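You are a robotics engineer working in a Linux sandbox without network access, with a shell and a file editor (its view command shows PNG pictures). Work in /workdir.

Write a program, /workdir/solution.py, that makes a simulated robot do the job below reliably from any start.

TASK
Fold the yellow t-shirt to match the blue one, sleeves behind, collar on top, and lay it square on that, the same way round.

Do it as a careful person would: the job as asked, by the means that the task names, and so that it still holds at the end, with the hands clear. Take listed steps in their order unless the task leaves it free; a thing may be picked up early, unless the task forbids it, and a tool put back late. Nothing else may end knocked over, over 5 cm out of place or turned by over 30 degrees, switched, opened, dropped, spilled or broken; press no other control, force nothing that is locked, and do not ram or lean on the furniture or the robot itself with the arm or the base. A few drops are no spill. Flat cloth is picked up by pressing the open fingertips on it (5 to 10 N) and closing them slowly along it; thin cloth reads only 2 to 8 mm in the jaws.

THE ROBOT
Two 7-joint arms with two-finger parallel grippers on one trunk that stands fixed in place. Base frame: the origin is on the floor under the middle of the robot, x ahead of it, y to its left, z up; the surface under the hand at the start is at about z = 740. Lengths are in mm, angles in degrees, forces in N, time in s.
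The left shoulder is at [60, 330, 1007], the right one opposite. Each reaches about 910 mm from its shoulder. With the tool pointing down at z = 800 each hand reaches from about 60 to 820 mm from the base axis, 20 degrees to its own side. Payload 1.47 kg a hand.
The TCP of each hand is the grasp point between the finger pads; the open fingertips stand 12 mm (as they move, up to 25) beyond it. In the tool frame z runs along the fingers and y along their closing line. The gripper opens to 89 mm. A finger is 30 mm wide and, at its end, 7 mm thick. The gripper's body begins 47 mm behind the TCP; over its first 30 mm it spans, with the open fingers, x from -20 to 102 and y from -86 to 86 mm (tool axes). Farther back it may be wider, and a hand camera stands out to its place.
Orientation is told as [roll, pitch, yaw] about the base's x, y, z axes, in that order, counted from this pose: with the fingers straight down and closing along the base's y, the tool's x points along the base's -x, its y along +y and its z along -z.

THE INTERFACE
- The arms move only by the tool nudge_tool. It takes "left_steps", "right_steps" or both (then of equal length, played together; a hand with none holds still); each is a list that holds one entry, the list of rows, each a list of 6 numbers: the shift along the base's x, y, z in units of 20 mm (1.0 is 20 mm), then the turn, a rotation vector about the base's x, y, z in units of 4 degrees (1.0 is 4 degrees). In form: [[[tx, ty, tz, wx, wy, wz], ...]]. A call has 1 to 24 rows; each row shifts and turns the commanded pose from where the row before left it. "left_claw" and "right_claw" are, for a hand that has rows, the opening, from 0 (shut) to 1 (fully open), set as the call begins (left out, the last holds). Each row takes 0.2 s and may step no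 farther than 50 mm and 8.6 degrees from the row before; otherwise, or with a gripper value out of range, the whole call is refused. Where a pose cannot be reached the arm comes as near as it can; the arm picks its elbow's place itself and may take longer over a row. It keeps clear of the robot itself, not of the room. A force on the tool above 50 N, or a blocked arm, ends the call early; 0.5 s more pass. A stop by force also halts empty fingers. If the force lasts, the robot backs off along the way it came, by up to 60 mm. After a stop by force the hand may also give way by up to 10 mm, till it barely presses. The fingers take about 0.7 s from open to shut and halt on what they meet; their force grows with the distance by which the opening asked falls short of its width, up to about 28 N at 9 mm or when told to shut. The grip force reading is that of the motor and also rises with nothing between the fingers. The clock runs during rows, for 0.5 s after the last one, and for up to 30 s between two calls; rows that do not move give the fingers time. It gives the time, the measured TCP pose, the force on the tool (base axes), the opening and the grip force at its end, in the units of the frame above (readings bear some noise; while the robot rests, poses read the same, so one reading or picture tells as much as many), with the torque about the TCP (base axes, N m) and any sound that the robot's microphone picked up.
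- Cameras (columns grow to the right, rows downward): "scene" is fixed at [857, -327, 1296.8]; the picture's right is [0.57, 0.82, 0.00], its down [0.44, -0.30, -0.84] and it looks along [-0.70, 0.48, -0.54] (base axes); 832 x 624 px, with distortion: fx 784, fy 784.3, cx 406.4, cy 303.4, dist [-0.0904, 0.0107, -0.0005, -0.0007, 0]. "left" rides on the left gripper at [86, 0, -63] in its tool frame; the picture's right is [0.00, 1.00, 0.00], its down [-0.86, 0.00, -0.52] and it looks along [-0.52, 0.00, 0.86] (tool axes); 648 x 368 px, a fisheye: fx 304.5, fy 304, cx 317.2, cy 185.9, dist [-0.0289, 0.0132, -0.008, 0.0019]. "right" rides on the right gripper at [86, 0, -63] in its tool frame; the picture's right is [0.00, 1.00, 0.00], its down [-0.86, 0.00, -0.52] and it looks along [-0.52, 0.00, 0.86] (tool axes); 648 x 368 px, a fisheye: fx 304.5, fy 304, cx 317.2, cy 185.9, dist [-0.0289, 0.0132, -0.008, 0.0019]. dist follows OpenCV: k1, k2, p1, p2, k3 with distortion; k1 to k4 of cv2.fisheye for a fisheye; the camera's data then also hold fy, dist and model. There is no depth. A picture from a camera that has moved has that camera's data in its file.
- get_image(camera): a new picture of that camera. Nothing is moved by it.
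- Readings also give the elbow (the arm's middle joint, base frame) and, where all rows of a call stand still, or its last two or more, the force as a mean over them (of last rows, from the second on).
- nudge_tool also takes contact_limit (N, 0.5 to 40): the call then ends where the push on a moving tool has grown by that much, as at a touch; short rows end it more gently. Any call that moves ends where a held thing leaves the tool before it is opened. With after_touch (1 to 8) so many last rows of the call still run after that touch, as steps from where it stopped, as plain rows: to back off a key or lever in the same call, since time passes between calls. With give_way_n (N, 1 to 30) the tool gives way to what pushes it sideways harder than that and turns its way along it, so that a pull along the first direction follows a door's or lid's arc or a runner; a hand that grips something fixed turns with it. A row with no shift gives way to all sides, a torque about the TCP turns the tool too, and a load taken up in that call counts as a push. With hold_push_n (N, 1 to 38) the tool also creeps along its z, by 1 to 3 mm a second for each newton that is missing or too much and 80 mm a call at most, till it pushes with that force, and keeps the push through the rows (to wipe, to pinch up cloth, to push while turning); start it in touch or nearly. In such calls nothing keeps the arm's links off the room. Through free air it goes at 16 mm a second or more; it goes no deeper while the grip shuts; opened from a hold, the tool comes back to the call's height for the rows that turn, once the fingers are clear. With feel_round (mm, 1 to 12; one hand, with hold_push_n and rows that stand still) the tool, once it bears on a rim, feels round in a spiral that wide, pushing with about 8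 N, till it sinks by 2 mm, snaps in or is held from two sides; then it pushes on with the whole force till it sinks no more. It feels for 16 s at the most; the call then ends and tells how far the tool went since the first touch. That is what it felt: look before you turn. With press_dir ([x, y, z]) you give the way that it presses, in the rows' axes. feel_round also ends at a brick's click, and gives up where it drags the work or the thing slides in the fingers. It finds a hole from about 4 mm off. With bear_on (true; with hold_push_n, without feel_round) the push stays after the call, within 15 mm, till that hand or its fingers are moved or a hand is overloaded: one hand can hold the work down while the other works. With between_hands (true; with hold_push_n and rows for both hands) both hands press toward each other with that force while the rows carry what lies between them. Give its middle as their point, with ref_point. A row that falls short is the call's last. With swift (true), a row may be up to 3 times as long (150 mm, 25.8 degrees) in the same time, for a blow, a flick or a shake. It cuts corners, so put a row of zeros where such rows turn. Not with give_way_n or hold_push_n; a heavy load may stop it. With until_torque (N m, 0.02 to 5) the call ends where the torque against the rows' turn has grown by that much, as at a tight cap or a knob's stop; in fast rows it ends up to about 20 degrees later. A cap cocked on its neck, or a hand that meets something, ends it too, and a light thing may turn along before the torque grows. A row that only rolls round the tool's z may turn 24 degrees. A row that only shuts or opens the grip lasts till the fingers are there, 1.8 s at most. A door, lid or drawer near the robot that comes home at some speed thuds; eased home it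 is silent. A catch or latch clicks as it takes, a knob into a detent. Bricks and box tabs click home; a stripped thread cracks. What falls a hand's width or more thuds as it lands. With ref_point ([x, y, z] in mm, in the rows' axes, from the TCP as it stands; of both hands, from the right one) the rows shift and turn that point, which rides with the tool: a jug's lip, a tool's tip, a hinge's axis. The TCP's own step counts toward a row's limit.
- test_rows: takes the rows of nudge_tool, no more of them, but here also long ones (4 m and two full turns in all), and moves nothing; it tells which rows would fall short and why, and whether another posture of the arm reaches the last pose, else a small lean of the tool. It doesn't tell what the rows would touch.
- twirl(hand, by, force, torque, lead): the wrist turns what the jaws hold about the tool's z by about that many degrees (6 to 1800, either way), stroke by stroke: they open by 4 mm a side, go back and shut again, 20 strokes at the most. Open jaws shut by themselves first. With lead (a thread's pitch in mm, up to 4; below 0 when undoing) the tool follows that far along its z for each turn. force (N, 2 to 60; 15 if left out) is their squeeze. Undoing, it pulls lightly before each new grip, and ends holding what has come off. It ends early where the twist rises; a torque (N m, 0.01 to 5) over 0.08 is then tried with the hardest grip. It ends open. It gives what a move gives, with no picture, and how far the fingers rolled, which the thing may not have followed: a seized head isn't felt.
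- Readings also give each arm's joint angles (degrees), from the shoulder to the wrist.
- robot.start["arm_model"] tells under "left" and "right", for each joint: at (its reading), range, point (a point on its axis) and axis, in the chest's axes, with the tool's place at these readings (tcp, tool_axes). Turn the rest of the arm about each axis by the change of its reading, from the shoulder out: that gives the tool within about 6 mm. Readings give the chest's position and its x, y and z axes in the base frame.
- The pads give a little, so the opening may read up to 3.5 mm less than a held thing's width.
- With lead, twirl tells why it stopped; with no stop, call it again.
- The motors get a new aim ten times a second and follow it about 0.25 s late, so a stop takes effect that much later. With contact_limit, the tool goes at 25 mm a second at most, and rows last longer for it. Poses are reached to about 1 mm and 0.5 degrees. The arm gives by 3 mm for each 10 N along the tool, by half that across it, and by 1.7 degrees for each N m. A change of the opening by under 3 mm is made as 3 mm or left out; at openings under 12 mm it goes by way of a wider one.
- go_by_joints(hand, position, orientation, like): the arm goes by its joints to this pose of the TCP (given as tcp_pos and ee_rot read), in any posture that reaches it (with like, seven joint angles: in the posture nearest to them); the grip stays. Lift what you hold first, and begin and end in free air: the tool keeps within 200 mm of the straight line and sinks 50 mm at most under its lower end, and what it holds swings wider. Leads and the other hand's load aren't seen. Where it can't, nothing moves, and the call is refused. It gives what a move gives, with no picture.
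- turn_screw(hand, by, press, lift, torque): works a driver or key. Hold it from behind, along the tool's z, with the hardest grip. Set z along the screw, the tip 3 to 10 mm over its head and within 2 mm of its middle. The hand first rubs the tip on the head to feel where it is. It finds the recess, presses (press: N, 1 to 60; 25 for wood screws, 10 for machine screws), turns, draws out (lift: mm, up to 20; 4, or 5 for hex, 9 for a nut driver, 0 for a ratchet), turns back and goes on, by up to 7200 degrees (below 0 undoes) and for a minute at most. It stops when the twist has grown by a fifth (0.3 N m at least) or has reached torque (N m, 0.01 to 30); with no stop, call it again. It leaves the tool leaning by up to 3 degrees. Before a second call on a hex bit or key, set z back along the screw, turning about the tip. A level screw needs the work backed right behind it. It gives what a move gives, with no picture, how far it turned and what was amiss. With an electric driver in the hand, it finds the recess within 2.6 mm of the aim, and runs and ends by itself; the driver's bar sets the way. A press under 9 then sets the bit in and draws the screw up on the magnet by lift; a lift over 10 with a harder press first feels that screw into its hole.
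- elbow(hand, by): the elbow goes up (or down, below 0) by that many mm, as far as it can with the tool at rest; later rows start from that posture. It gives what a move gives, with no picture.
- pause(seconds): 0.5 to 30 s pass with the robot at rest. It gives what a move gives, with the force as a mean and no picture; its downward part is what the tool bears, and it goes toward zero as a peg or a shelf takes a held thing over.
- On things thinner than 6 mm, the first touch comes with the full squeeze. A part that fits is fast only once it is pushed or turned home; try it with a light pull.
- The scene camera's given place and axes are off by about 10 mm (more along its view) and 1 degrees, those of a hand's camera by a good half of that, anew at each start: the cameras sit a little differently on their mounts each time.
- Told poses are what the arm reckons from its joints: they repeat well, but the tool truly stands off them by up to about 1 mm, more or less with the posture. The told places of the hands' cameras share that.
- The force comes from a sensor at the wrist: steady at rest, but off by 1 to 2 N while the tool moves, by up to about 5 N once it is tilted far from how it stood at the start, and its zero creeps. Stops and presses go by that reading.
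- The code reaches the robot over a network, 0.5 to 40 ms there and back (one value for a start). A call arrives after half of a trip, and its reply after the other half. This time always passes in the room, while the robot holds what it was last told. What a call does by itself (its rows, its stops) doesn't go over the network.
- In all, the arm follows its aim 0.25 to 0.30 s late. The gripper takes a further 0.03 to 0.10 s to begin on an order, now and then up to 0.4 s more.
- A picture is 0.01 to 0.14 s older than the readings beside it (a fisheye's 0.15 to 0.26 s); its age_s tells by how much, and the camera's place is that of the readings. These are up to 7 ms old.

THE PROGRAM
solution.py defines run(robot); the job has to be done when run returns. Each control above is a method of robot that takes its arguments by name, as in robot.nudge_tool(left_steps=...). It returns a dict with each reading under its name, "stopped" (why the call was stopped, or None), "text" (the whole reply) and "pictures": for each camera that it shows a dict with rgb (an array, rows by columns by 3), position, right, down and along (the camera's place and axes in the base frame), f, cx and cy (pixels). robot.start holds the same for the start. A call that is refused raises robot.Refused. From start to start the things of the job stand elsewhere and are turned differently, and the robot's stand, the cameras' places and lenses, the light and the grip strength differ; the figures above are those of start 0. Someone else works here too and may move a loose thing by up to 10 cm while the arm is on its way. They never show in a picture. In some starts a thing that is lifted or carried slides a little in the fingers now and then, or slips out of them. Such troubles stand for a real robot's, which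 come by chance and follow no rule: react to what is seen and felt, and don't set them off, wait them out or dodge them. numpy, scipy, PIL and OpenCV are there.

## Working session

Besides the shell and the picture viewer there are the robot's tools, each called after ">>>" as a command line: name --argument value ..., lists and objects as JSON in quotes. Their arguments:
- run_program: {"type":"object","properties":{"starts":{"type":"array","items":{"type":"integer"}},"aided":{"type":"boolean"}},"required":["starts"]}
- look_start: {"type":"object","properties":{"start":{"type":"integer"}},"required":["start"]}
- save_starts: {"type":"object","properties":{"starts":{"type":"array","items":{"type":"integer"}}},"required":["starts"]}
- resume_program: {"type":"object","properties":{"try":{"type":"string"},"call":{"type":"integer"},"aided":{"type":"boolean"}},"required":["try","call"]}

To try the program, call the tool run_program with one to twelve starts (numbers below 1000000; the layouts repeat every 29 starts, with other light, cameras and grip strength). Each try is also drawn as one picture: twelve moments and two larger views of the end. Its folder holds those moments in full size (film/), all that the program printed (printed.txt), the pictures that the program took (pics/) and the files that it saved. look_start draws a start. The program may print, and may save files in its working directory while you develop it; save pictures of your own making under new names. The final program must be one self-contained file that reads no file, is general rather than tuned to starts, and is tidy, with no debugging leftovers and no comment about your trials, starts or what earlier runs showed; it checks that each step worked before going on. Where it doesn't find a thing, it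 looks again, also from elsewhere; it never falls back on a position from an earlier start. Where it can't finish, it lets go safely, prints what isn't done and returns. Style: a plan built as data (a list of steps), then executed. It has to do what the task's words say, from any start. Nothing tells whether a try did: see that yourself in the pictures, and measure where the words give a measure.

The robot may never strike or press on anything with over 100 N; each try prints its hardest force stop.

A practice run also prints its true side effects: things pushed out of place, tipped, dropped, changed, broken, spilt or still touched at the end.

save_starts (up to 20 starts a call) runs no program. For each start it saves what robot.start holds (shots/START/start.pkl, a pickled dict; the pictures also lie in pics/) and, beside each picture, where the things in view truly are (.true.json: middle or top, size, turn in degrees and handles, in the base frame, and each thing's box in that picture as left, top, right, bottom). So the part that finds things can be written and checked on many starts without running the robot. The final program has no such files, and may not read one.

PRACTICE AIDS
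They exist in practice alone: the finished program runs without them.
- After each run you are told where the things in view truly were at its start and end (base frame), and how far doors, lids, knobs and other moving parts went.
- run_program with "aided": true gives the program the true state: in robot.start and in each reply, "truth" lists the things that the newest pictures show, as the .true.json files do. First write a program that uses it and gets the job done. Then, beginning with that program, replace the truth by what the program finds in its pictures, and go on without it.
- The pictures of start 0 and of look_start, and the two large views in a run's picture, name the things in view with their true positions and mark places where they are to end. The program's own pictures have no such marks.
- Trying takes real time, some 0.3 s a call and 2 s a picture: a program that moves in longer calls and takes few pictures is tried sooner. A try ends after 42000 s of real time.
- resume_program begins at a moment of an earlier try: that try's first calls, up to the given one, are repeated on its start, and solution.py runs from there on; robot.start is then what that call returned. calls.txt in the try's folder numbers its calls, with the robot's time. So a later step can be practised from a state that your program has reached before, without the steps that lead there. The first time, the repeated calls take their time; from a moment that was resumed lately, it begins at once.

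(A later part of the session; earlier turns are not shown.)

```bash
cd /workdir && cat parts/3_job.py
```

```text
# ----------------------------------------------------------------- the job

# Views for a first look round: x, y, z, heading and pitch of the left and the right hand.
ROUND = [((560, 330, 1080, 0, 25), (560, -230, 1080, 11, 25)),
         ((540, 300, 1170, -90, 50), (540, -200, 1170, 90, 50)),
         ((430, 260, 1000, -45, 55), (430, -200, 1000, 45, 55)),
         ((620, 250, 1000, -125, 35), (620, -200, 1000, 125, 35)),
         ((520, 200, 1120, 60, 30), (520, -200, 1120, -50, 30))]
INWARD = {"left": -90, "right": 90}
ARC = [(0.08, 0.11), (0.28, 0.27), (0.52, 0.32), (0.8, 0.22), (1, 0)]   # of a fold: way, rise
FLAP_GRIPS = np.array([120, LENGTH - 35])      # from the collar end: sleeve, hem corner
TAPER = np.array([0, 8])                       # the hem half is narrower, to hide under the chest
SIDE_TAKEN_UP, HEM_TAKEN_UP = 11.0, 18.0       # by how much a fold falls short of midway
REFOLD = 34.0                                  # how far lifting the packet moves its fold
HIDDEN = 10.0                                  # by how much the pile is larger than its blue top
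PINCH_REACH, HIGH_REACH = 845.0, 897.0


def pitched(point, z, heading, pitch, slack=LOOSE):
    return aim(point, z, heading, unit(heading) * pitch, slack)


def abreast(frame, span, z, headings, pitch=0, trail=0):
    """Aims for both hands, side by side on a frame's cross axis, headings counted from its axis."""
    return {hand: aim(frame.at(0, SIDE[hand] * span / 2), z, frame.angle + headings[hand],
                      unit(frame.angle + headings[hand]) * pitch + unit(frame.angle) * trail)
            for hand in HANDS}


def splayed(angle):
    return {hand: -angle * SIDE[hand] for hand in HANDS}


def between(left, right):
    """The frame midway between two points, with the first on its left, and their distance."""
    return Frame((left[:2] + right[:2]) / 2, wrap(bearing(left - right) - 90)), norm(left - right)


class Job:
    """What is known of the table, and the steps of the job."""

    def __init__(self, robot):
        self.robot = robot
        self.arms = Arms(robot)
        self.errors = {hand: np.zeros(6) for hand in HANDS}
        self.work, self.laid = None, []
        self.flings = self.lays = self.misses = 0

    # Looking

    def photograph(self, aims):
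        self.arms.move([aims], claw=1, settle=2)
        return [corrected({**self.robot.get_image(camera=hand)["pictures"][hand], "hand": hand},
                          self.errors[hand]) for hand in aims]

    def look_round(self, shift=0):
        """Learn how the cameras sit, and find the table, the pile and the shirt."""
        self.errors = {hand: np.zeros(6) for hand in HANDS}
        self.arms.rest()
        pictures = [picture for views in ROUND for picture in self.photograph(
            {hand: pitched((x, y + shift), *rest) for hand, (x, y, *rest) in zip(HANDS, views)})]
        self.arms.rest()
        self.errors = mount_errors(pictures)
        pictures = [corrected(picture, self.errors[picture["hand"]]) for picture in pictures]
        views = [overhead(picture, TABLE) for picture in pictures]
        core = filled(rectangle(Frame(np.array([550, 50]), 0), (300, 600)))
        colours = [np.dstack([view.red, view.green])[view.seen & core] for view in views]
        self.tints = {hand: np.median(np.vstack(colours[first::2]), axis=0)
                      for first, hand in enumerate(HANDS)}
        self.near, far, right, self.left = table_bounds(
            views, [self.tints[picture["hand"]] for picture in pictures])
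        self.arms.wall = far
        self.table = filled(np.array([(self.near - 90, right), (far, right), (far, self.left),
                                      (self.near - 90, self.left)]))
        heap = self.cloth_in(pictures, TABLE + 15, 0.5)
        blue = largest_outline(self.mask_of(pictures, PILE_TOP, 0.5, is_blue))
        if blue is None or heap is None:
            raise Mishap("the shirts are not both to be seen")
        self.pile, self.pile_size = Frame(blue.mean(0), 0), None
        if not self.find_pile():
            raise Mishap("the blue shirt is not to be seen")
        self.work = self.work_place()
        self.survey(heap.middle)

    def mask_of(self, pictures, height, share, *tests):
        views = [overhead(picture, height) for picture in pictures]
        masks = [np.any([test(view, self.tints[picture["hand"]]) for test in tests], axis=0)
                 for view, picture in zip(views, pictures)]
        return agreed(masks, views, share) & self.table

    def cloth_in(self, pictures, height, share):
        outline = largest_outline(self.mask_of(pictures, height, share, is_yellow, is_print))
        if outline is None:
            return None
        return Cloth(outline, self.mask_of(pictures, height, 0.3, is_print))

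    def survey(self, centre):
        """Find the yellow shirt from above; look again where it is not wholly in view."""
        for attempt in range(4):
            frame = Frame(np.clip(centre, [440, -300], [600, 420]), 0)
            self.arms.rest()
            pictures = self.photograph(abreast(frame, 360, 1100 + 25 * attempt, INWARD, 34))
            self.arms.rest()
            cloth = self.cloth_in(pictures, TABLE + 5, 0.9)
            if cloth is None:
                centre = (550, (-200, 300)[attempt % 2])
                continue
            self.cloth, centre = cloth, cloth.middle
            if abs(np.clip(centre[1], -300, 420) - frame.origin[1]) < 90:
                return
        raise Mishap("the yellow shirt is not to be seen")

    def look_down(self, place, z=1020):
        hand = "left" if place[1] > 0 else "right"
        outward = azimuth(hand, place)
        pictures = self.photograph({hand: pitched(place - 85 * unit(outward), z, outward, 31)})
        self.arms.rest()
        return pictures

    def find_pile(self):
        """Note the blue shirt's middle and the way to its collar; say whether all of it shows."""
        place = self.pile.origin
        for z in (1020, 1060, 1100):
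            pictures = self.look_down(place, z)
            outline = largest_outline(self.mask_of(pictures, PILE_TOP - 6, 0, is_blue, is_print))
            if outline is None:
                continue
            before, place = place, outline.mean(0)
            apple = self.mask_of(pictures, PILE_TOP - 6, 0, is_print) & filled(outline)
            if norm(place - before) > 45 or not apple.any():
                continue
            pile, size = box_of(outline, bearing(place - to_place(ndimage.center_of_mass(apple))))
            if self.pile_size is None:
                self.pile_size = size
            if np.abs(size - self.pile_size).max() < 12:
                self.pile = pile
                return True
        return False

    def gap_to_pile(self, places):
        return norm(np.maximum(np.abs(self.pile.local(places)) - self.pile_size / 2, 0)).min()

    def work_place(self):
        """The frame (collar end, toward the hem) of a free place that both hands reach best."""
        def cost(frame):
            shirt = frame.at(*np.vstack([SHIRT, SHIRT * [1, 0]]).T)
            faults = np.maximum([35 - self.gap_to_pile(shirt), self.near - 5 - shirt[:, 0].min(),
                                 shirt[:, 1].max() + 20 - self.left], 0)
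            strains = [np.clip(reach("right", frame.at(120, 190)) - 760, 0, 90) * 0.5,
                       self.near + 28 - frame.origin[0]]
            for hand, wish in abreast(frame.moved(LENGTH - 10), 100, TABLE, splayed(62), 35).items():
                strains += [arm_shape(hand, wish)[0] - LONGEST + 10,
                            (reach(hand, wish) - PINCH_REACH + 15) * 2.5,
                            reach(hand, frame.at(LENGTH - 35, 150 * SIDE[hand])) - 770,
                            (320 - reach(hand, frame.at(0, 50 * SIDE[hand]))) * 0.6]
            return (300 * faults @ faults + np.sum(np.maximum(strains, 0) ** 2)
                    + 5 * frame.angle ** 2 + 0.02 * frame.origin[1] ** 2)

        return min((Frame(np.array([x, y]), angle) for x, y, angle in
                    product(self.near + np.arange(-5, 125, 15), range(-160, 520, 20), range(-30, 16, 5))), key=cost)

    # Holding

    def take(self, points, headings, opening, pitch=0, force=7):
        """Pinch the cloth at a point for each hand."""
        aims = {hand: pitched(point, PILE_TOP if self.gap_to_pile(point) < 28 else TABLE,
                              headings[hand], pitch, PINCHING) for hand, point in points.items()}
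        self.misses += 1
        self.arms.pinch(self.arms.hover(aims, opening), force)
        self.misses = 0

    def grips(self):
        """The frame between the two hands, and their span."""
        poses = self.arms.poses()
        return between(*(poses[hand][:3] for hand in HANDS))

    def let_go(self):
        """Lay whatever hangs in the hands down on the free part of the table, and open them."""
        held = [hand for hand in self.arms.holding if self.arms.reading[hand + "_grip_width"] > 0.9]
        self.arms.holding = ()
        poses = self.arms.poses()
        try:
            if any(poses[hand][2] > TABLE + 120 for hand in held):
                z = max(poses[hand][2] for hand in held)
                self.arms.move([abreast(self.work.moved(along), 260, height, INWARD)
                                for along, height in [(60, z), (340, TABLE + 25)]])
        finally:
            self.arms.holding = HANDS
            self.arms.release(0.5)

    # Spreading

    def hang(self, station, headings, z):
        """Lift what both hands hold, turn it to a frame, and draw it taut; give the hands' span."""
        poses = self.arms.poses()
        frame, span = self.grips()
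        count = int(abs(station.angle - frame.angle) // 30) + 1
        path = [{hand: raised(pose, 110) for hand, pose in poses.items()}]
        for part in np.arange(1, count + 1) / count:
            now = Frame(*(old + (new - old) * part for old, new in zip(frame, station)))
            turned = {hand: (poses[hand][3] - frame.angle) * (1 - part) + headings[hand] * part
                      for hand in HANDS}
            path.append(abreast(now, span, 850 + (z - 850) * part, turned))
        self.arms.move(path)
        self.arms.move([abreast(station, span + 260, z, headings)], step=10, contact_limit=3)
        return self.grips()[1] - 6

    def inside(self, corner):
        """Where to pinch a corner: farther in after empty pinches."""
        return corner.place - (17 + 9 * min(self.misses, 3)) * unit(corner.outward)

    def fling(self, corners):
        """Take two corners, shake the shirt out and lay it down, face down if that can be told."""
        left, right = sorted(map(self.inside, corners), key=lambda point: -point @ unit(80))
        frame = between(left, right)[0]
        way = 1 if (frame.local(self.cloth.middle)[0] > 50) != self.cloth.face_up else -1
        angle = np.clip(frame.angle, -55, 55)
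        self.take({"left": left, "right": right}, {hand: angle + INWARD[hand] for hand in HANDS}, 0.45)
        line = self.work.moved(215, 50)
        span = self.hang(line.moved(way * -120), INWARD, 1220)
        swing = [(160, 1160), (70, 950), (-150, 800)]
        self.arms.move([abreast(line.moved(way * x), span, z, INWARD, 30) for x, z in swing],
                       step=145, swift=True)
        self.arms.move([abreast(line.moved(way * -200), span, TABLE + 20, INWARD, 15)])
        self.arms.release(0.4)

    def take_hem(self, corners, turn, ends_ahead):
        """Pinch the hem's corners across their diagonals; give the headings to lay them with."""
        points = dict(zip(HANDS, map(self.inside, corners)))
        frame = between(*points.values())[0]
        ahead = frame.local(self.cloth.middle)[0] > 0
        first, last = {}, {}
        for hand, heading in splayed(135 if ahead else 45).items():
            twist = (90 if ahead else -90) * SIDE[hand] * (ahead != ends_ahead)
            swing = turn - frame.angle + twist
            first[hand] = easiest(hand, points[hand], frame.angle + heading + swing / 2) - swing / 2
            last[hand] = first[hand] - frame.angle + twist
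        self.take(points, first, 0.4)
        return last

    def turn_hem(self, corners):
        """Lay the hem down lengthwise, where each hand can take the other's corner."""
        headings = self.take_hem(corners, 90, True)
        y = max(rectangle(self.pile, self.pile_size)[:, 1].max() + 75, -40)
        nearest = max(self.near + 35, 325)
        farthest = max(x for x in range(500, 720, 10)
                       if x == 500 or reach("right", np.array([x, y])) < 790)
        room = min(farthest - nearest, HEM)
        end = Frame(np.array([nearest + room / 2, y]), 90)
        span = min(self.hang(end.moved(230, turn=-50), headings, 1170), room)
        self.arms.move([abreast(end.moved(along, turn=turn), span, z, headings) for along, turn, z
                        in [(190, -25, 1050), (110, 0, 880), (0, 0, TABLE + 16)]], step=40)
        self.arms.release(0.4)
        self.laid = [end.at(0, side * span / 2) for side in (-1, 1)]

    def lay_by_hem(self, corners):
        """Hang the shirt by its hem and lay it out, the collar first."""
        headings = self.take_hem(corners, self.work.angle, False)
        span = self.hang(self.work.moved(-35), headings, TABLE + LENGTH + 22)
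        self.arms.move([abreast(self.work.moved(along), span, TABLE + height, headings)
                        for along, height in [(LENGTH - 62, 35), (LENGTH - 37, 10)]], step=40)
        self.arms.release(0.4)
        self.laid = [self.work.at(LENGTH - 10, side * HEM / 2) for side in (1, -1)]

    def spread(self):
        """One move toward a shirt that lies flat and face down, its collar toward the robot."""
        cloth, laid, self.laid = self.cloth, self.laid, []
        self.find_pile()
        self.work = self.work_place()
        corners = [cloth.corner_near(place) for place in laid]
        if not corners or None in corners:
            corners = cloth.hem()
        if not corners or self.lays >= 3:
            corners = [cloth.farthest(angle) for angle in [(), (135, -135), (45, 135)][self.flings % 3]]
            if not corners or norm(corners[0].place - corners[1].place) < 150:
                corners = cloth.ends()
            self.flings, self.lays = self.flings + 1, 0
            self.fling(corners)
        elif abs(between(corners[0].place, corners[1].place)[0].angle) > 115:
            self.turn_hem(corners[::-1])
        else:
            self.lay_by_hem(corners)
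            self.lays += 1

    def is_spread(self):
        cloth = self.cloth
        frame, misses = cloth.as_spread()
        sleeves = [cloth.widths(frame, range(70, 180, 10), side).max() for side in (1, -1)]
        length = 200 + cloth.extent(frame.at(200), frame.angle)
        self.note("spread", frame=frame, collar=np.abs(misses[IS_COLLAR]).max(), side=np.abs(misses[IS_SIDE]).max(), sleeves=sleeves, end=length)
        self.shirt = frame
        return (not cloth.face_up and np.abs(misses[IS_COLLAR | IS_SIDE]).max() < 19
                and min(sleeves) > 176 and abs(length - LENGTH) < 16
                and norm(frame.origin - self.work.origin) < 60
                and abs(wrap(frame.angle - self.work.angle)) < 15)

    # Folding

    def half_widths(self, alongs):
        """How far the folded sides are to lie from the middle line."""
        return self.pile_size[1] / 2 - np.interp(alongs, FLAP_GRIPS, TAPER)

    def fold_over(self, starts, ends, headings, pitch, trail):
        """Pinch an edge and carry it over in a low arc; the fingers end trailing by an angle."""
        self.take(starts, headings, 0.36, pitch)
        poses = self.arms.poses()
        path = [{} for _ in ARC]
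        for hand in starts:
            pose, travel = poses[hand], ends[hand] - starts[hand]
            way = bearing(travel)
            for aims, (part, rise) in zip(path, ARC):
                heading = pose[3] + 2 * part * wrap(way + 90 - pose[3], 180)
                aims[hand] = aim(pose[:2] + travel * part, TABLE + 20 + rise * norm(travel), heading,
                                 unit(heading) * pitch - unit(way) * trail * part, (20, 25, 12))
        self.arms.move(path, step=30)
        self.arms.release(0.3)

    def fold_side(self, side, *folded):
        """Take a sleeve and the hem corner behind it, and fold them over the back."""
        frame, folds = self.shirt, self.half_widths(FLAP_GRIPS)
        for other in folded:
            folds += 0.6 * (folds + 3 - self.cloth.widths(frame, FLAP_GRIPS, other))
        edges = self.cloth.widths(frame, FLAP_GRIPS, side) - 13 - 6 * self.misses
        starts = frame.at(FLAP_GRIPS, side * edges)
        ends = frame.at(FLAP_GRIPS, side * (2 * (folds + SIDE_TAKEN_UP) - edges))
        headings = dict.fromkeys(HANDS, frame.angle)

        def stretch(hands):
            return max(reach(hand, place) for places in (starts, ends) for hand, place in zip(hands, places))

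        hands = min(permutations(HANDS), key=lambda hands: stretch(hands) + 20 * (SIDE[hands[1]] != side))
        if stretch(hands) < PINCH_REACH:
            self.fold_over(dict(zip(hands, starts)), dict(zip(hands, ends)), headings, 0, 35)
            return
        hand = min(HANDS, key=lambda hand: stretch([hand] * 2))
        self.fold_over({hand: starts[0]}, {hand: ends[0] + 12 * unit(frame.angle)}, headings, 0, 35)
        self.survey(frame.at(LENGTH / 2))
        corner = self.cloth.farthest(frame.angle + 45 * side).place
        start = Frame(corner, frame.angle).at(-30, -13 * side)
        self.fold_over({hand: start}, {hand: ends[1]}, headings, 0, 35)

    def is_folded(self, *sides):
        """Whether just these sides are folded in, straight and to the right width."""
        shape, weights = SHIRT.copy(), np.where(IS_COLLAR | IS_SIDE, 1.0, 0.08)
        judged = IS_COLLAR | IS_SIDE
        for side in sides:
            shape[:, 1] = side * np.minimum(side * shape[:, 1], self.half_widths(shape[:, 0]))
            judged = judged | (IS_SLEEVE & (side * shape[:, 1] > 0))
        frame = Frame(self.cloth.middle - unit(self.shirt.angle) * 0.52 * LENGTH, self.shirt.angle)
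        frame, misses = self.cloth.fitted(frame, shape, weights)
        length = 200 + self.cloth.extent(frame.at(200), frame.angle)
        self.note("folded", frame=frame, left=self.cloth.widths(frame, range(50, 420, 50), 1), right=self.cloth.widths(frame, range(50, 420, 50), -1), collar=np.abs(misses[IS_COLLAR]).max(), worst=np.abs(misses[judged]).max(), end=length)
        if np.abs(misses[judged]).max() > 20 or abs(length - LENGTH) > 25:
            return False
        self.shirt = frame
        return True

    def first_fold(self):
        """From the collar end to where the hem is folded up."""
        return self.pile_size[0] + HIDDEN - REFOLD

    def fold_hem(self):
        """Take the hem, through body and flaps, and fold it up past the collar."""
        frame, starts, ends = self.shirt, {}, {}
        middle = np.mean([side * self.cloth.widths(frame, [LENGTH - 40], side) for side in (1, -1)])
        for hand, side in SIDE.items():
            across = middle + side * self.HG
            edge = 200 + self.cloth.extent(frame.at(200, across), frame.angle) - self.HD - 6 * self.misses
            starts[hand] = frame.at(edge, across)
            ends[hand] = frame.at(2 * (self.first_fold() + HEM_TAKEN_UP) - edge, across)
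        self.fold_over(starts, ends, {hand: frame.angle + INWARD[hand] * self.HH / 90 for hand in HANDS}, 35, 0)

    HG, HD, HH = 55, 11, 75
    PS, PD, PO, PF, PT = 100, 17, 0.38, 7, 5.0

    def is_packet(self):
        """Whether the shirt lies folded in half, square, and with its fold where it belongs."""
        box, size = box_of(self.cloth.outline, self.shirt.angle)
        frame = Frame(box.at(box.local(self.shirt.origin)[0]), box.angle)
        folds = np.array([100 + self.cloth.extent(frame.at(100, across), frame.angle) for across in (-55, 0, 55)])
        widths = np.array([self.cloth.widths(frame, range(40, 170, 40), side) for side in (1, -1)])
        self.note("packet", frame=box, size=size, local=self.shirt.local(box.origin), fold=folds, widths=widths, hem=[100 - self.cloth.extent(frame.at(100, a), frame.angle + 180) for a in (-60, 0, 60)])
        self.fold = frame.moved(np.median(folds))
        return (np.abs(folds - self.first_fold()).max() < 25 and abs(wrap(box.angle - self.shirt.angle)) < 10
                and np.abs(widths - self.pile_size[1] / 2).max() < 25)

    # Stacking

    def stack(self):
        """Lift the packet by its fold and turn it over onto the pile."""
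        if not self.find_pile():
            raise Mishap("the blue shirt is not to be seen")
        grip = self.fold.moved(-self.PD - 4 * self.misses)
        self.take({hand: grip.at(0, side * self.PS / 2) for hand, side in SIDE.items()},
                  {hand: grip.angle + INWARD[hand] for hand in HANDS}, self.PO, 35, self.PF)
        for _ in range(2):
            thin = [hand for hand in HANDS if self.arms.reading[hand + "_grip_width"] < self.PT]
            if thin:
                self.arms.pinch_more(thin, self.PO, self.PF)
        span = self.grips()[1] + 1
        length = self.shirt.local(self.fold.origin)[0] + REFOLD - 11
        self.arms.move([abreast(grip.moved(along), span, TABLE + height, INWARD, 35) for along, height
                        in [(-15, 78), (-60, 168), (-95, 250), (-80, length + 85)]], step=35)

        def over(along, height, trail=0):
            return abreast(self.pile.moved(along), span, PILE_TOP + height, INWARD, 35, trail)

        far = max(along for along in range(0, 124, 3) if along == 0 or max(
            reach(hand, wish) for hand, wish in over(along, 0).items()) < HIGH_REACH)
        swing = max(118 - far, 0) * 0.75
        self.arms.move([over(far - 2 * swing, length + rise) for rise in (45, 22)], settle=2)
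        self.arms.move([over(far - swing, length + 22), over(far, length + 22),
                        over(far - 2, length - 20)], step=70, swift=True)
        end = 16 - length / 2
        self.arms.move([over(min(far - 25, end + 170), 182), over(end + 103, 135), over(end + 42, 75, 10),
                        over(end, 28, 25)], step=25)
        self.arms.holding = ()
        self.arms.stay(HANDS, claw=0.3)
        self.arms.move([over(end - 35, 31, 25), over(end - 40, 120, 10)], step=22)

    def is_stacked(self):
        """Whether the shirt lies on the pile face up, square, and flush with its edges."""
        pictures = self.look_down(self.pile.origin, 1060)
        cloth = self.cloth_in(pictures, PILE_TOP + 12, 0)
        if cloth is None or not cloth.face_up:
            return False
        box, size = box_of(cloth.outline, self.pile.angle)
        local = self.pile.local(cloth.outline)
        edges = np.r_[local.max(0), -local.min(0)] - np.tile(self.pile_size / 2, 2)
        jutting = (np.abs(box.local(cloth.outline)) - size / 2).max()
        apple = box.local(to_place(ndimage.center_of_mass(cloth.print)))
        blue = to_place(np.argwhere(self.mask_of(pictures, PILE_TOP - 6, 0, is_blue)))
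        bare = -np.percentile(cloth.depth(blue), 2) if len(blue) > 200 else 0
        self.note("stacked", local=self.pile.local(box.origin), turn=box.angle - self.pile.angle, size=size, pile=self.pile_size, edges=edges, jutting=jutting, apple=apple, bare=bare)
        return (np.abs(edges - HIDDEN).max() < 21 and np.abs(size - self.pile_size - 2 * HIDDEN).max() < 21
                and abs(wrap(box.angle - self.pile.angle)) < 8 and jutting < 13 and bare < 28
                and apple[0] < 0 and abs(apple[1]) < 18)

    def note(self, *args, **facts):
        pass
```

```bash
cd /workdir && cat parts/4_plan.py; cat dev.py; cat solution.py; cat build.py
```

```text
# ---------------------------------------------------------------- the plan

Step = namedtuple("Step", "name action check sides", defaults=[()])
PLAN = [
    Step("spread the shirt face down", Job.spread, Job.is_spread),
    Step("fold one side in", Job.fold_side, Job.is_folded, (1,)),
    Step("fold the other side in", Job.fold_side, Job.is_folded, (-1, 1)),
    Step("fold the hem up", Job.fold_hem, Job.is_packet),
    Step("lay the shirt on the pile", Job.stack, Job.is_stacked),
]
MOST_MOVES = 40


def attempt(job, stage):
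    """Try one step of the plan and look; give the number of steps that then stand done."""
    step = PLAN[stage]
    try:
        step.action(job, *step.sides)
    except (Mishap, job.robot.Refused) as trouble:
        print(f"{step.name}: {trouble}")
        job.let_go()
    job.survey(job.work.at(LENGTH / 2))
    for done in range(stage + 1, max(stage - 1, 0), -1):
        if PLAN[done - 1].check(job, *PLAN[done - 1].sides):
            return done
    return 0


def get_bearings(job):
    """Look round, from other places if need be."""
    for shift in (0, 80, -80):
        try:
            return job.look_round(shift)
        except Mishap as trouble:
            print(f"look round: {trouble}")
    raise Mishap("the things of the job were not found")


def run(robot):
    job, stage = Job(robot), 0
    try:
        get_bearings(job)
        for _ in range(MOST_MOVES):
            stage = attempt(job, stage)
            if stage == len(PLAN):
                print("The yellow shirt lies folded on the blue one.")
                return
    except (Mishap, robot.Refused) as trouble:
        print(f"Giving up: {trouble}")
        job.arms.stay(HANDS, 3, claw=1)
    print("Not done: " + "; ".join(step.name for step in PLAN[stage:]))
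"""dev wrapper: logs the calls of main.Job"""
import sys, os, time, pickle, traceback
sys.path.insert(0,'/workdir')
import main
from main import *
class Proxy:
    def __init__(s,robot):
        s.r=robot; s.start=robot.start; s.Refused=robot.Refused; s.f=open('log.txt','a'); s.t0=time.time(); s.n=0; s.arms=None; s.extra=()
    def say(s,*a): print(*a,file=s.f,flush=True)
    def __getattr__(s,name):
        def call(**kw):
            r=getattr(s.r,name)(**kw); s.n+=1
            tag='/'.join(f.name for f in traceback.extract_stack()[:-1] if f.filename.endswith('main.py') and f.name not in('send','play','<listcomp>','run','stay','attempt'))
            if name=='get_image':
                s.say(f'#{s.n} pic',tag,sorted(os.listdir('pics'))[-1]); T=r.get('truth') or []
                if isinstance(T,dict): T=T.get('things',[])
                for t in T:
                    if 'yellow' in t['name'] and kw['camera']!='left' or 'blue' in t['name'] and 'is_stacked' in tag: s.say('   TRUE',{k:v for k,v in t.items() if k!='box'})
                return r
            A=Arms.__new__(Arms); A.reading=r; P=A.poses()
            if name!='go_by_joints' or 'left_grip_width' in r:
              s.say(f"#{s.n} [{time.time()-s.t0:4.0f} {r['clock']:5.1f}] {tag}",*[f"| {' '.join(str(int(round(v))) for v in P[h])} F{r[h+'_ft_force'][2]:.0f} w{r[h+'_grip_width']:.1f} J{','.join(str(int(round(v))) for v in np.array(r[h+'_joint angles'])[[0,1,2,6]])}" for h in HANDS],(r['stopped'] or '')[:60],*[(k+': '+str(v))[:150] for k,v in r.items() if 'reach' in k or 'sound' in k or 'clear' in k])
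            if s.extra and tag in s.extra: s.get_image(camera='scene')
            return r
        return call
def px(p): return tuple(np.round(to_cell(p)[::-1]).astype(int).tolist())
class Dev(Job):
    def __init__(s,robot):
        s.p=Proxy(robot); s.k=0; super().__init__(s.p); s.say=s.p.say
    def cloth_in(s,pictures,height,share):
        c=super().cloth_in(pictures,height,share); s.k+=1
        V=[overhead(p,height) for p in pictures]
        w=[cv2.distanceTransform(v.seen.astype('u1'),cv2.DIST_L2,3)[...,None]**3+1e-6 for v in V]
        im=(sum(v.rgb*x for v,x in zip(V,w))/sum(w)).astype('u1')
        pickle.dump(dict(im=im,outline=None if c is None else c.outline,print=None if c is None else np.packbits(c.print),n=s.p.n),open(f'seen{s.k:02d}.pkl','wb'))
        if c is not None:
            f,ms=c.as_spread(); s.say(f'   seen{s.k:02d} area {c.area/100:.0f} up {c.face_up} hem {len(c.hem())} fit {np.abs(ms).mean():.1f} {np.round(f.origin)} {wrap(f.angle):.0f}')
        return c
    def note(s,name,**facts):
        f=lambda v: f'{np.round(v.origin).tolist()}@{wrap(v.angle):.1f}' if isinstance(v,Frame) else np.round(np.asarray(v,float)).astype(int).tolist()
        s.say('   NOTE',name,*[f'{k}={f(v)}' for k,v in facts.items()])
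    def pic(s,c): s.robot.get_image(camera=c)
    def save(s,name):
        d={k:v for k,v in s.__dict__.items() if k not in('robot','arms','p','say','k')}; d['wall']=s.arms.wall
        pickle.dump(d,open(name+'.state','wb')); s.say('== saved',name,'after call',s.p.n)
    def load(s,path):
        d=pickle.load(open('/workdir/runs/'+path+'.state','rb')); s.arms.wall=d.pop('wall'); s.__dict__.update(d)
def start_no(): return int(os.getcwd().split('start')[-1])
def variant():
    n=int(open('/tmp/variant').read()); open('/tmp/variant','w').write(str(n+1)); return n
import sys; sys.path.insert(0,'/workdir')
from dev import *
V={1:(100,17,.38,7),11:(100,22,.5,7),18:(100,17,.38,10),6:(124,17,.38,7),17:(100,17,.38,7),22:(100,12,.38,7)}
def run(robot):
    j=Dev(robot); j.p.extra=('stack/move',); j.PS,j.PD,j.PO,j.PF=V[start_no()]
    get_bearings(j); j.say('table',j.near,j.arms.wall,j.left,'pile',np.round(j.pile.origin),round(j.pile.angle),j.pile_size,'work',j.work)
    stage=0
    for k in range(10):
        new=attempt(j,stage); j.say('STAGE',stage,'->',new); print(stage,'->',new,end='; ')
        if stage>0 and not j.misses: new=stage+1
        stage=new; j.save(f's{stage}_{k}')
        if stage==5: break
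    j.photograph({'left':pitched(j.pile.at(-60,210),900,j.pile.angle-75,70)})
import glob
src='\n\n'.join(open(f).read().rstrip('\n')+'\n' for f in sorted(glob.glob('/workdir/parts/[0-9]_*.py')))
open('/workdir/main.py','w').write(src)
```

```bash
cd /workdir; for k in 1 11 18 6 17 22; do echo "=== $k"; grep -E "table|NOTE (packet|stacked)|stack/" runs/022_start$k/log.txt | grep -v "find_pile" | grep -v "pic " | sed -E 's/J[-0-9,]+//g' | cut -c1-230; tail -8 runs/022_start$k/log.txt | grep TRUE | cut -c1-600; done
```

```text
=== 1
table 248.5 889.0 483.5 pile [ 505. -226.] -26 [220.53966128 178.57677436] work Frame(origin=array([333.5, 140. ]), angle=0)
   NOTE packet frame=[422.0, 128.0]@0.2 size=[220, 177] local=[96, 3] fold=[206, 206, 205] widths=[[87, 90, 90, 87], [84, 89, 89, 86]] hem=[-9, -10, -15]
#147 [2920 322.0] stack/take/hover/move | 515 173 869 -89 0 -41 F0 w33.6  | 514 82 869 90 0 41 F-0 w34.1  
#148 [2932 323.2] stack/take/pinch/move | 515 173 761 -90 0 -41 F1 w33.6  | 516 84 761 90 0 41 F1 w34.1  
#149 [2966 324.3] stack/take/pinch/press_and_close | 516 173 757 -90 0 -41 F4 w34.1  | 516 84 757 90 0 41 F5 w34.1  
#150 [3031 326.1] stack/take/pinch/press_and_close | 515 173 757 -90 0 -41 F7 w7.2  | 518 85 757 91 0 41 F7 w6.7  
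#151 [3113 328.8] stack/move | 435 173 1051 -89 0 -41 F0 w6.7  | 433 82 1049 90 0 41 F-0 w6.5  
#153 [3215 332.6] stack/move | 635 -241 1031 -117 4 -47 F0 w6.5  | 595 -320 1031 64 16 31 F-0 w6.0  
#155 [3264 334.7] stack/move | 633 -240 990 -117 2 -46 F0 w6.5  | 594 -320 989 63 15 33 F-0 w6.0  
#157 [3382 338.9] stack/move | 436 -143 807 -115 3 -50 F1 w6.5  | 397 -223 807 64 4 33 F1 w6.0  
#160 [3456 342.9] stack/move | 400 -125 901 -122 -5 -42 F0 w26.4  | 361 -205 901 58 2 30 F-0 w27.1  
   NOTE stacked local=[-16, -5] turn=1 size=[225, 194] pile=[221, 179] edges=[-13, 5, 17, 15] jutting=3 apple=[-52, 6] bare=0
   NOTE packet frame=[486.0, -224.0]@-25.3 size=[237, 187] local=[149, -351] fold=[399, 402, 402] widths=[[0, 0, 0, 0], [0, 0, 0, 0]] hem=[100, 100, 100]
=== 11
table 253.0 887.5 480.5 pile [ 461. -256.] -21 [218.14232184 178.03767169] work Frame(origin=array([338.,  80.]), angle=0)
   NOTE packet frame=[425.0, 45.0]@6.5 size=[218, 180] local=[92, 5] fold=[197, 200, 200] widths=[[88, 91, 92, 88], [88, 91, 89, 91]] hem=[-14, -17, -13]
#147 [2704 315.1] stack/take/hover/move | 506 100 869 -83 5 -41 F0 w44.9  | 517 10 869 96 -4 41 F0 w43.9  
#148 [2717 316.3] stack/take/pinch/move | 505 100 762 -83 5 -41 F1 w44.9  | 515 11 762 97 -5 41 F1 w43.9  
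#149 [2752 317.4] stack/take/pinch/press_and_close | 506 100 757 -83 5 -41 F4 w44.9  | 516 11 758 97 -5 41 F4 w44.6  
#150 [2841 319.5] stack/take/pinch/press_and_close | 505 99 757 -84 5 -41 F7 w8.9  | 516 12 758 97 -5 41 F7 w7.6  
#151 [2941 322.1] stack/move | 426 91 1044 -83 5 -41 F-0 w8.9  | 436 1 1043 96 -5 41 F-0 w7.6  
#153 [3047 325.0] stack/move | 591 -258 1025 -111 -2 -45 F-0 w8.9  | 559 -341 1025 69 13 35 F-0 w7.3  
#155 [3110 327.0] stack/move | 590 -257 984 -112 -5 -43 F-0 w8.9  | 558 -340 984 68 13 37 F-0 w7.3  
#157 [3247 330.5] stack/move | 387 -181 809 -111 9 -44 F2 w8.2  | 356 -264 808 70 0 40 F2 w7.3  
#160 [3347 334.1] stack/move | 350 -166 900 -114 -1 -40 F0 w26.4  | 318 -250 899 67 -4 33 F0 w26.4  
   NOTE stacked local=[-33, 6] turn=-4 size=[214, 186] pile=[218, 178] edges=[-38, 13, 34, 0] jutting=7 apple=[-58, -8] bare=43
   NOTE packet frame=[423.0, -236.0]@-17.0 size=[225, 172] local=[63, -275] fold=[275, 263, 270] widths=[[0, 87, 86, 85], [0, 77, 81, 86]] hem=[50, 57, 69]
=== 18
table 301.0 940.0 381.5 pile [ 618. -327.] -26 [219.56174201 177.89747036] work Frame(origin=array([341.,   0.]), angle=0)
   NOTE packet frame=[459.0, 7.0]@-8.0 size=[219, 202] local=[103, 2] fold=[211, 211, 207] widths=[[92, 99, 102, 101], [101, 106, 99, 92]] hem=[-5, 3, -2]
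#147 [2852 313.6] stack/take/hover/move | 556 39 870 -97 -6 -41 F0 w33.7  | 544 -49 869 81 6 41 F-0 w33.7  
#148 [2867 314.8] stack/take/pinch/move | 556 40 761 -98 -6 -40 F1 w33.7  | 544 -50 761 82 6 40 F0 w33.7  
#149 [2906 315.9] stack/take/pinch/press_and_close | 556 39 757 -98 -6 -41 F9 w34.1  | 544 -50 756 82 6 40 F9 w34.1  
#150 [2964 317.7] stack/take/pinch/press_and_close | 556 38 758 -98 -6 -41 F9 w6.4  | 545 -48 756 83 6 40 F9 w6.4  
#151 [3055 320.6] stack/move | 476 51 1053 -98 -6 -41 F-0 w5.9  | 462 -40 1053 82 6 41 F-1 w5.9  
#153 [3147 323.6] stack/move | 598 -269 1036 -116 1 -47 F-0 w5.9  | 561 -348 1037 64 15 32 F-1 w5.9  
#155 [3185 325.0] stack/move | 683 -310 994 -116 26 -57 F-0 w5.5  | 645 -389 994 64 15 32 F-1 w5.9  
#157 [3285 328.0] stack/move | 545 -243 809 -116 4 -48 F1 w5.5  | 506 -323 808 62 37 29 F1 w5.9  
#160 [3344 331.0] stack/move | 509 -226 900 -117 -8 -42 F-0 w26.4  | 471 -305 900 62 26 33 F-0 w26.8  
   NOTE stacked local=[-22, 5] turn=-11 size=[228, 208] pile=[220, 178] edges=[-24, 23, 24, 21] jutting=8 apple=[-44, -7] bare=35
   NOTE packet frame=[598.0, -315.0]@-30.0 size=[218, 203] local=[248, -318] fold=[480, 459, 475] widths=[[0, 0, 0, 0], [0, 0, 0, 0]] hem=[100, 100, 100]
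=== 6
table 349.0 988.0 533.0 pile [ 636. -192.] 29 [220.03421829 176.0334442 ] work Frame(origin=array([359., 140.]), angle=0)
   NOTE packet frame=[451.0, 147.0]@2.9 size=[218, 187] local=[96, 4] fold=[204, 204, 205] widths=[[97, 96, 89, 85], [94, 93, 94, 94]] hem=[-4, -9, -10]
#148 [2859 315.1] stack/take/hover/move | 538 208 868 -87 2 -35 F0 w34.0  | 543 92 869 93 -2 35 F0 w34.0  
#149 [2873 316.3] stack/take/pinch/move | 539 208 761 -87 2 -35 F1 w34.0  | 544 94 760 93 -2 35 F1 w34.0  
#150 [2908 317.5] stack/take/pinch/press_and_close | 539 208 757 -87 2 -35 F3 w34.0  | 544 94 757 93 -2 35 F5 w34.4  
#151 [3118 323.2] stack/take/pinch/press_and_close | 539 207 756 -87 2 -36 F7 w7.2  | 545 94 757 93 -2 35 F6 w6.8  
#152 [3208 326.0] stack/move | 457 204 1049 -87 2 -35 F0 w6.4  | 463 89 1047 93 -2 35 F0 w6.4  
#154 [3320 330.5] stack/move | 713 -80 1028 -58 18 -31 F0 w6.4  | 771 -176 1028 121 11 36 F0 w6.4  
#156 [3364 332.5] stack/move | 710 -82 989 -58 18 -31 F0 w6.4  | 768 -179 989 122 8 35 F0 w6.4  
#158 [3467 336.9] stack/move | 524 -194 805 -59 39 -18 F1 w6.0  | 585 -291 807 121 2 43 F2 w6.0  
#161 [3544 340.6] stack/move | 488 -216 899 -59 27 -24 F0 w27.2  | 548 -313 900 121 -9 36 F1 w26.0  
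   NOTE stacked local=[-7, -9] turn=-6 size=[230, 199] pile=[220, 176] edges=[-8, 1, 16, 27] jutting=6 apple=[-50, 2] bare=0
=== 17
table 196.0 838.0 783.5 pile [459.  18.] 19 [220.77292924 176.48372989] work Frame(origin=array([281., 440.]), angle=-20)
   NOTE packet frame=[380.0, 382.0]@-15.1 size=[211, 188] local=[98, 6] fold=[202, 204, 200] widths=[[88, 94, 94, 94], [100, 98, 91, 90]] hem=[-7, 7, -2]
#161 [3121 352.0] stack/take/hover/move | 474 405 868 -105 -11 -40 F-1 w33.6  | 452 315 869 75 11 39 F-0 w33.6  
#162 [3135 353.2] stack/take/pinch/move | 476 403 762 -105 -11 -39 F0 w33.6  | 453 316 762 75 11 39 F0 w33.6  
#163 [3171 354.4] stack/take/pinch/press_and_close | 476 403 758 -105 -11 -39 F5 w33.6  | 453 317 758 75 11 40 F5 w33.6  
#164 [3361 360.1] stack/take/pinch/press_and_close | 476 403 757 -105 -11 -39 F8 w7.6  | 454 318 758 75 11 40 F6 w7.6  
#165 [3413 362.7] stack/move | 398 423 1047 -105 -11 -40 F-1 w7.1  | 374 335 1041 74 10 39 F-1 w6.0  
#167 [3485 365.7] stack/move | 561 99 1027 -72 13 -39 F-1 w6.9  | 589 15 1027 108 -13 39 F-1 w4.8  
#169 [3536 367.7] stack/move | 560 98 985 -72 13 -39 F-0 w6.9  | 588 13 985 108 -13 39 F-1 w4.8  
#171 [3654 371.9] stack/move | 353 31 808 -72 10 -22 F0 w6.9  | 380 -54 808 105 2 59 F0 w4.8  
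#174 [3710 374.8] stack/move | 315 18 901 -64 7 -27 F-0 w26.7  | 343 -66 900 111 -6 51 F-1 w26.7  
   NOTE stacked local=[-9, 4] turn=5 size=[235, 206] pile=[221, 176] edges=[2, 20, 23, 11] jutting=8 apple=[-40, 2] bare=0
=== 22
table 299.5 938.5 432.5 pile [ 491. -266.] 3 [218.35213415 177.35259875] work Frame(origin=array([339.5,  60. ]), angle=0)
   NOTE packet frame=[439.0, 46.0]@8.4 size=[212, 185] local=[99, 4] fold=[200, 204, 204] widths=[[90, 92, 95, 92], [93, 92, 92, 92]] hem=[-1, 8, -3]
#147 [2766 324.9] stack/take/hover/move | 524 104 869 -81 6 -40 F0 w33.9  | 538 15 869 98 -6 40 F0 w33.9  
#148 [2780 326.1] stack/take/pinch/move | 525 104 762 -82 6 -41 F1 w33.9  | 539 16 761 99 -6 40 F1 w33.9  
#149 [2816 327.2] stack/take/pinch/press_and_close | 525 104 757 -82 6 -41 F6 w33.9  | 539 16 758 99 -6 40 F5 w33.9  
#150 [2869 328.8] stack/take/pinch/press_and_close | 525 104 757 -82 6 -41 F6 w7.7  | 539 15 758 99 -6 40 F7 w3.5  
#151 [2900 329.7] stack/pinch_more | 525 104 757 -82 6 -41 F7 w7.7  | 538 15 764 99 -6 40 F0 w3.5  
#152 [2936 330.9] stack/pinch_more | 525 104 757 -82 6 -41 F6 w7.7  | 538 15 764 99 -6 40 F0 w33.6  
#153 [2970 332.1] stack/pinch_more/press_and_close | 525 104 757 -82 6 -41 F6 w7.7  | 538 15 758 99 -6 40 F4 w33.6  
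#154 [3038 334.1] stack/pinch_more/press_and_close | 525 104 757 -82 6 -41 F7 w7.7  | 539 16 757 99 -6 41 F7 w4.5  
#155 [3064 334.9] stack/pinch_more | 525 104 757 -82 6 -41 F7 w7.7  | 538 15 763 99 -6 41 F0 w4.5  
#156 [3093 335.8] stack/pinch_more | 525 104 757 -82 6 -41 F7 w7.7  | 538 15 763 99 -6 41 F0 w33.6  
#157 [3127 337.0] stack/pinch_more/press_and_close | 525 104 757 -82 6 -41 F7 w7.7  | 539 16 758 99 -6 41 F4 w33.6  
#158 [3177 338.4] stack/pinch_more/press_and_close | 525 104 757 -82 6 -40 F6 w7.7  | 539 16 757 99 -6 41 F7 w4.5  
#159 [3253 341.0] stack/move | 445 94 1049 -81 6 -41 F-0 w7.7  | 458 3 1048 98 -6 40 F0 w4.5  
#161 [3335 344.1] stack/move | 613 -215 1028 -87 2 -41 F0 w7.7  | 617 -304 1029 93 -2 41 F-0 w4.5  
#163 [3375 346.1] stack/move | 610 -215 989 -87 2 -41 F0 w7.7  | 614 -305 986 93 -2 41 F0 w4.5  
#165 [3484 350.4] stack/move | 391 -227 807 -86 26 -39 F1 w7.2  | 398 -316 808 91 16 44 F2 w4.5  
#168 [3544 353.7] stack/move | 352 -229 901 -88 14 -40 F-0 w26.4  | 356 -319 900 92 7 42 F0 w26.4  
   NOTE stacked local=[-13, -1] turn=3 size=[220, 197] pile=[218, 177] edges=[-10, 16, 13, 12] jutting=5 apple=[-45, 2] bare=0
```

```bash
cd /workdir && ls runs/022_start6 runs/022_start6/pics runs/022_start6/film; cat tools/seen.py; cat tools/montage.py
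```

```text
runs/022_start6:
calls.txt
film
film.png
log.txt
pics
printed.txt
s0_0.state
s0_1.state
s1_2.state
s2_3.state
s3_4.state
s4_5.state
s5_6.state
seen01.pkl
seen02.pkl
seen03.pkl
seen04.pkl
seen05.pkl
seen06.pkl
seen07.pkl
seen08.pkl
seen09.pkl
seen10.pkl
seen11.pkl
solution.py

runs/022_start6/film:
00_0s.png
01_25s.png
02_47s.png
03_76s.png
04_105s.png
05_134s.png
06_174s.png
07_210s.png
08_268s.png
09_326s.png
10_337s.png
11_380s.png

runs/022_start6/pics:
000_left.json
000_left.png
000_right.json
000_right.png
000_scene.json
000_scene.png
006_left.json
006_left.png
007_right.json
007_right.png
010_left.json
010_left.png
011_right.json
011_right.png
013_left.json
013_left.png
014_right.json
014_right.png
017_left.json
017_left.png
018_right.json
018_right.png
022_left.json
022_left.png
023_right.json
023_right.png
029_right.json
029_right.png
036_left.json
036_left.png
037_right.json
037_right.png
043_right.json
043_right.png
066_left.json
066_left.png
067_right.json
067_right.png
072_right.json
072_right.png
092_left.json
092_left.png
093_right.json
093_right.png
098_right.json
098_right.png
118_left.json
118_left.png
119_right.json
119_right.png
136_left.json
136_left.png
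137_right.json
137_right.png
153_left.json
153_left.png
154_right.json
154_right.png
170_left.json
170_left.png
171_right.json
171_right.png
176_right.json
176_right.png
185_scene.json
185_scene.png
187_scene.json
187_scene.png
189_scene.json
189_scene.png
191_scene.json
191_scene.png
194_scene.json
194_scene.png
198_left.json
198_left.png
199_right.json
199_right.png
206_left.json
206_left.png
207_right.json
207_right.png
211_right.json
211_right.png
216_left.json
216_left.png
import sys,glob,pickle; sys.path[:0]=['/workdir','/workdir/tools']
from main import *; from montage import montage
# seen.py OUT cols scale dir[:first[:last]]...
def px(p): return tuple(np.round(to_cell(p)[::-1]).astype(int).tolist())
def draw(f,half=300,marks=True):
    d=pickle.load(open(f,'rb')); im=np.pad(d['im'],((250,250),(250,250),(0,0))); o=d['outline']; lab=''
    c=np.array([550,100.])
    if o is not None:
        c=(o.min(0)+o.max(0))/2; C=Cloth(o,np.unpackbits(d['print'])[:GRID[...,0].size].reshape(GRID.shape[:2])>0)
        h=C.hem(); lab=f' A{C.area/100:.0f} up{int(C.face_up)} fit{np.abs(C.as_spread()[1]).mean():.1f} @{c[0]:.0f},{c[1]:.0f}'
        if marks:
            for q in o[::4]: cv2.circle(im,px(q+375),0,(255,255,255))
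            for k in C.corners():
                if k.angle<140: cv2.circle(im,px(k.place+375),3,(0,255,0),1)
            if h: [cv2.circle(im,px(k.place+375),6,(255,0,0),1) for k in h]
    j,i=px(c+375); n=int(half/CELL)
    return im[i-n:i+n,j-n:j+n][::-1,::-1,::-1].copy(),f.split('/')[-2].replace('start','s')+' '+f[-6:-4]+lab
if __name__=='__main__':
    ims=[];L=[];cols=int(sys.argv[2])
    for a in sys.argv[4:]:
        a=a.split(':'); fs=sorted(glob.glob(a[0]+'/seen*.pkl'))[int(a[1]) if len(a)>1 else 0:int(a[2]) if len(a)>2 else None]
        for f in fs: im,l=draw(f,280); ims.append(im); L.append(l)
    montage(ims,sys.argv[1],cols,float(sys.argv[3]),L)
import sys, cv2, numpy as np
def montage(files, out, cols=3, scale=1.0, labels=None):
    ims=[]
    for i,f in enumerate(files):
        im=cv2.imread(f) if isinstance(f,str) else f.copy()
        if scale!=1: im=cv2.resize(im,None,fx=scale,fy=scale,interpolation=cv2.INTER_AREA if scale<1 else cv2.INTER_CUBIC)
        lab=labels[i] if labels else (f[-30:] if isinstance(f,str) else str(i))
        cv2.putText(im,lab,(4,14),cv2.FONT_HERSHEY_SIMPLEX,0.45,(0,0,0),3); cv2.putText(im,lab,(4,14),cv2.FONT_HERSHEY_SIMPLEX,0.45,(255,255,255),1)
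        ims.append(im)
    h=max(i.shape[0] for i in ims); w=max(i.shape[1] for i in ims)
    rows=(len(ims)+cols-1)//cols
    M=np.zeros((rows*h,cols*w,3),np.uint8)
    for k,im in enumerate(ims):
        M[(k//cols)*h:(k//cols)*h+im.shape[0],(k%cols)*w:(k%cols)*w+im.shape[1]]=im
    cv2.imwrite(out,M)
if __name__=='__main__':
    montage(sys.argv[4:],sys.argv[1],int(sys.argv[2]),float(sys.argv[3]))
```

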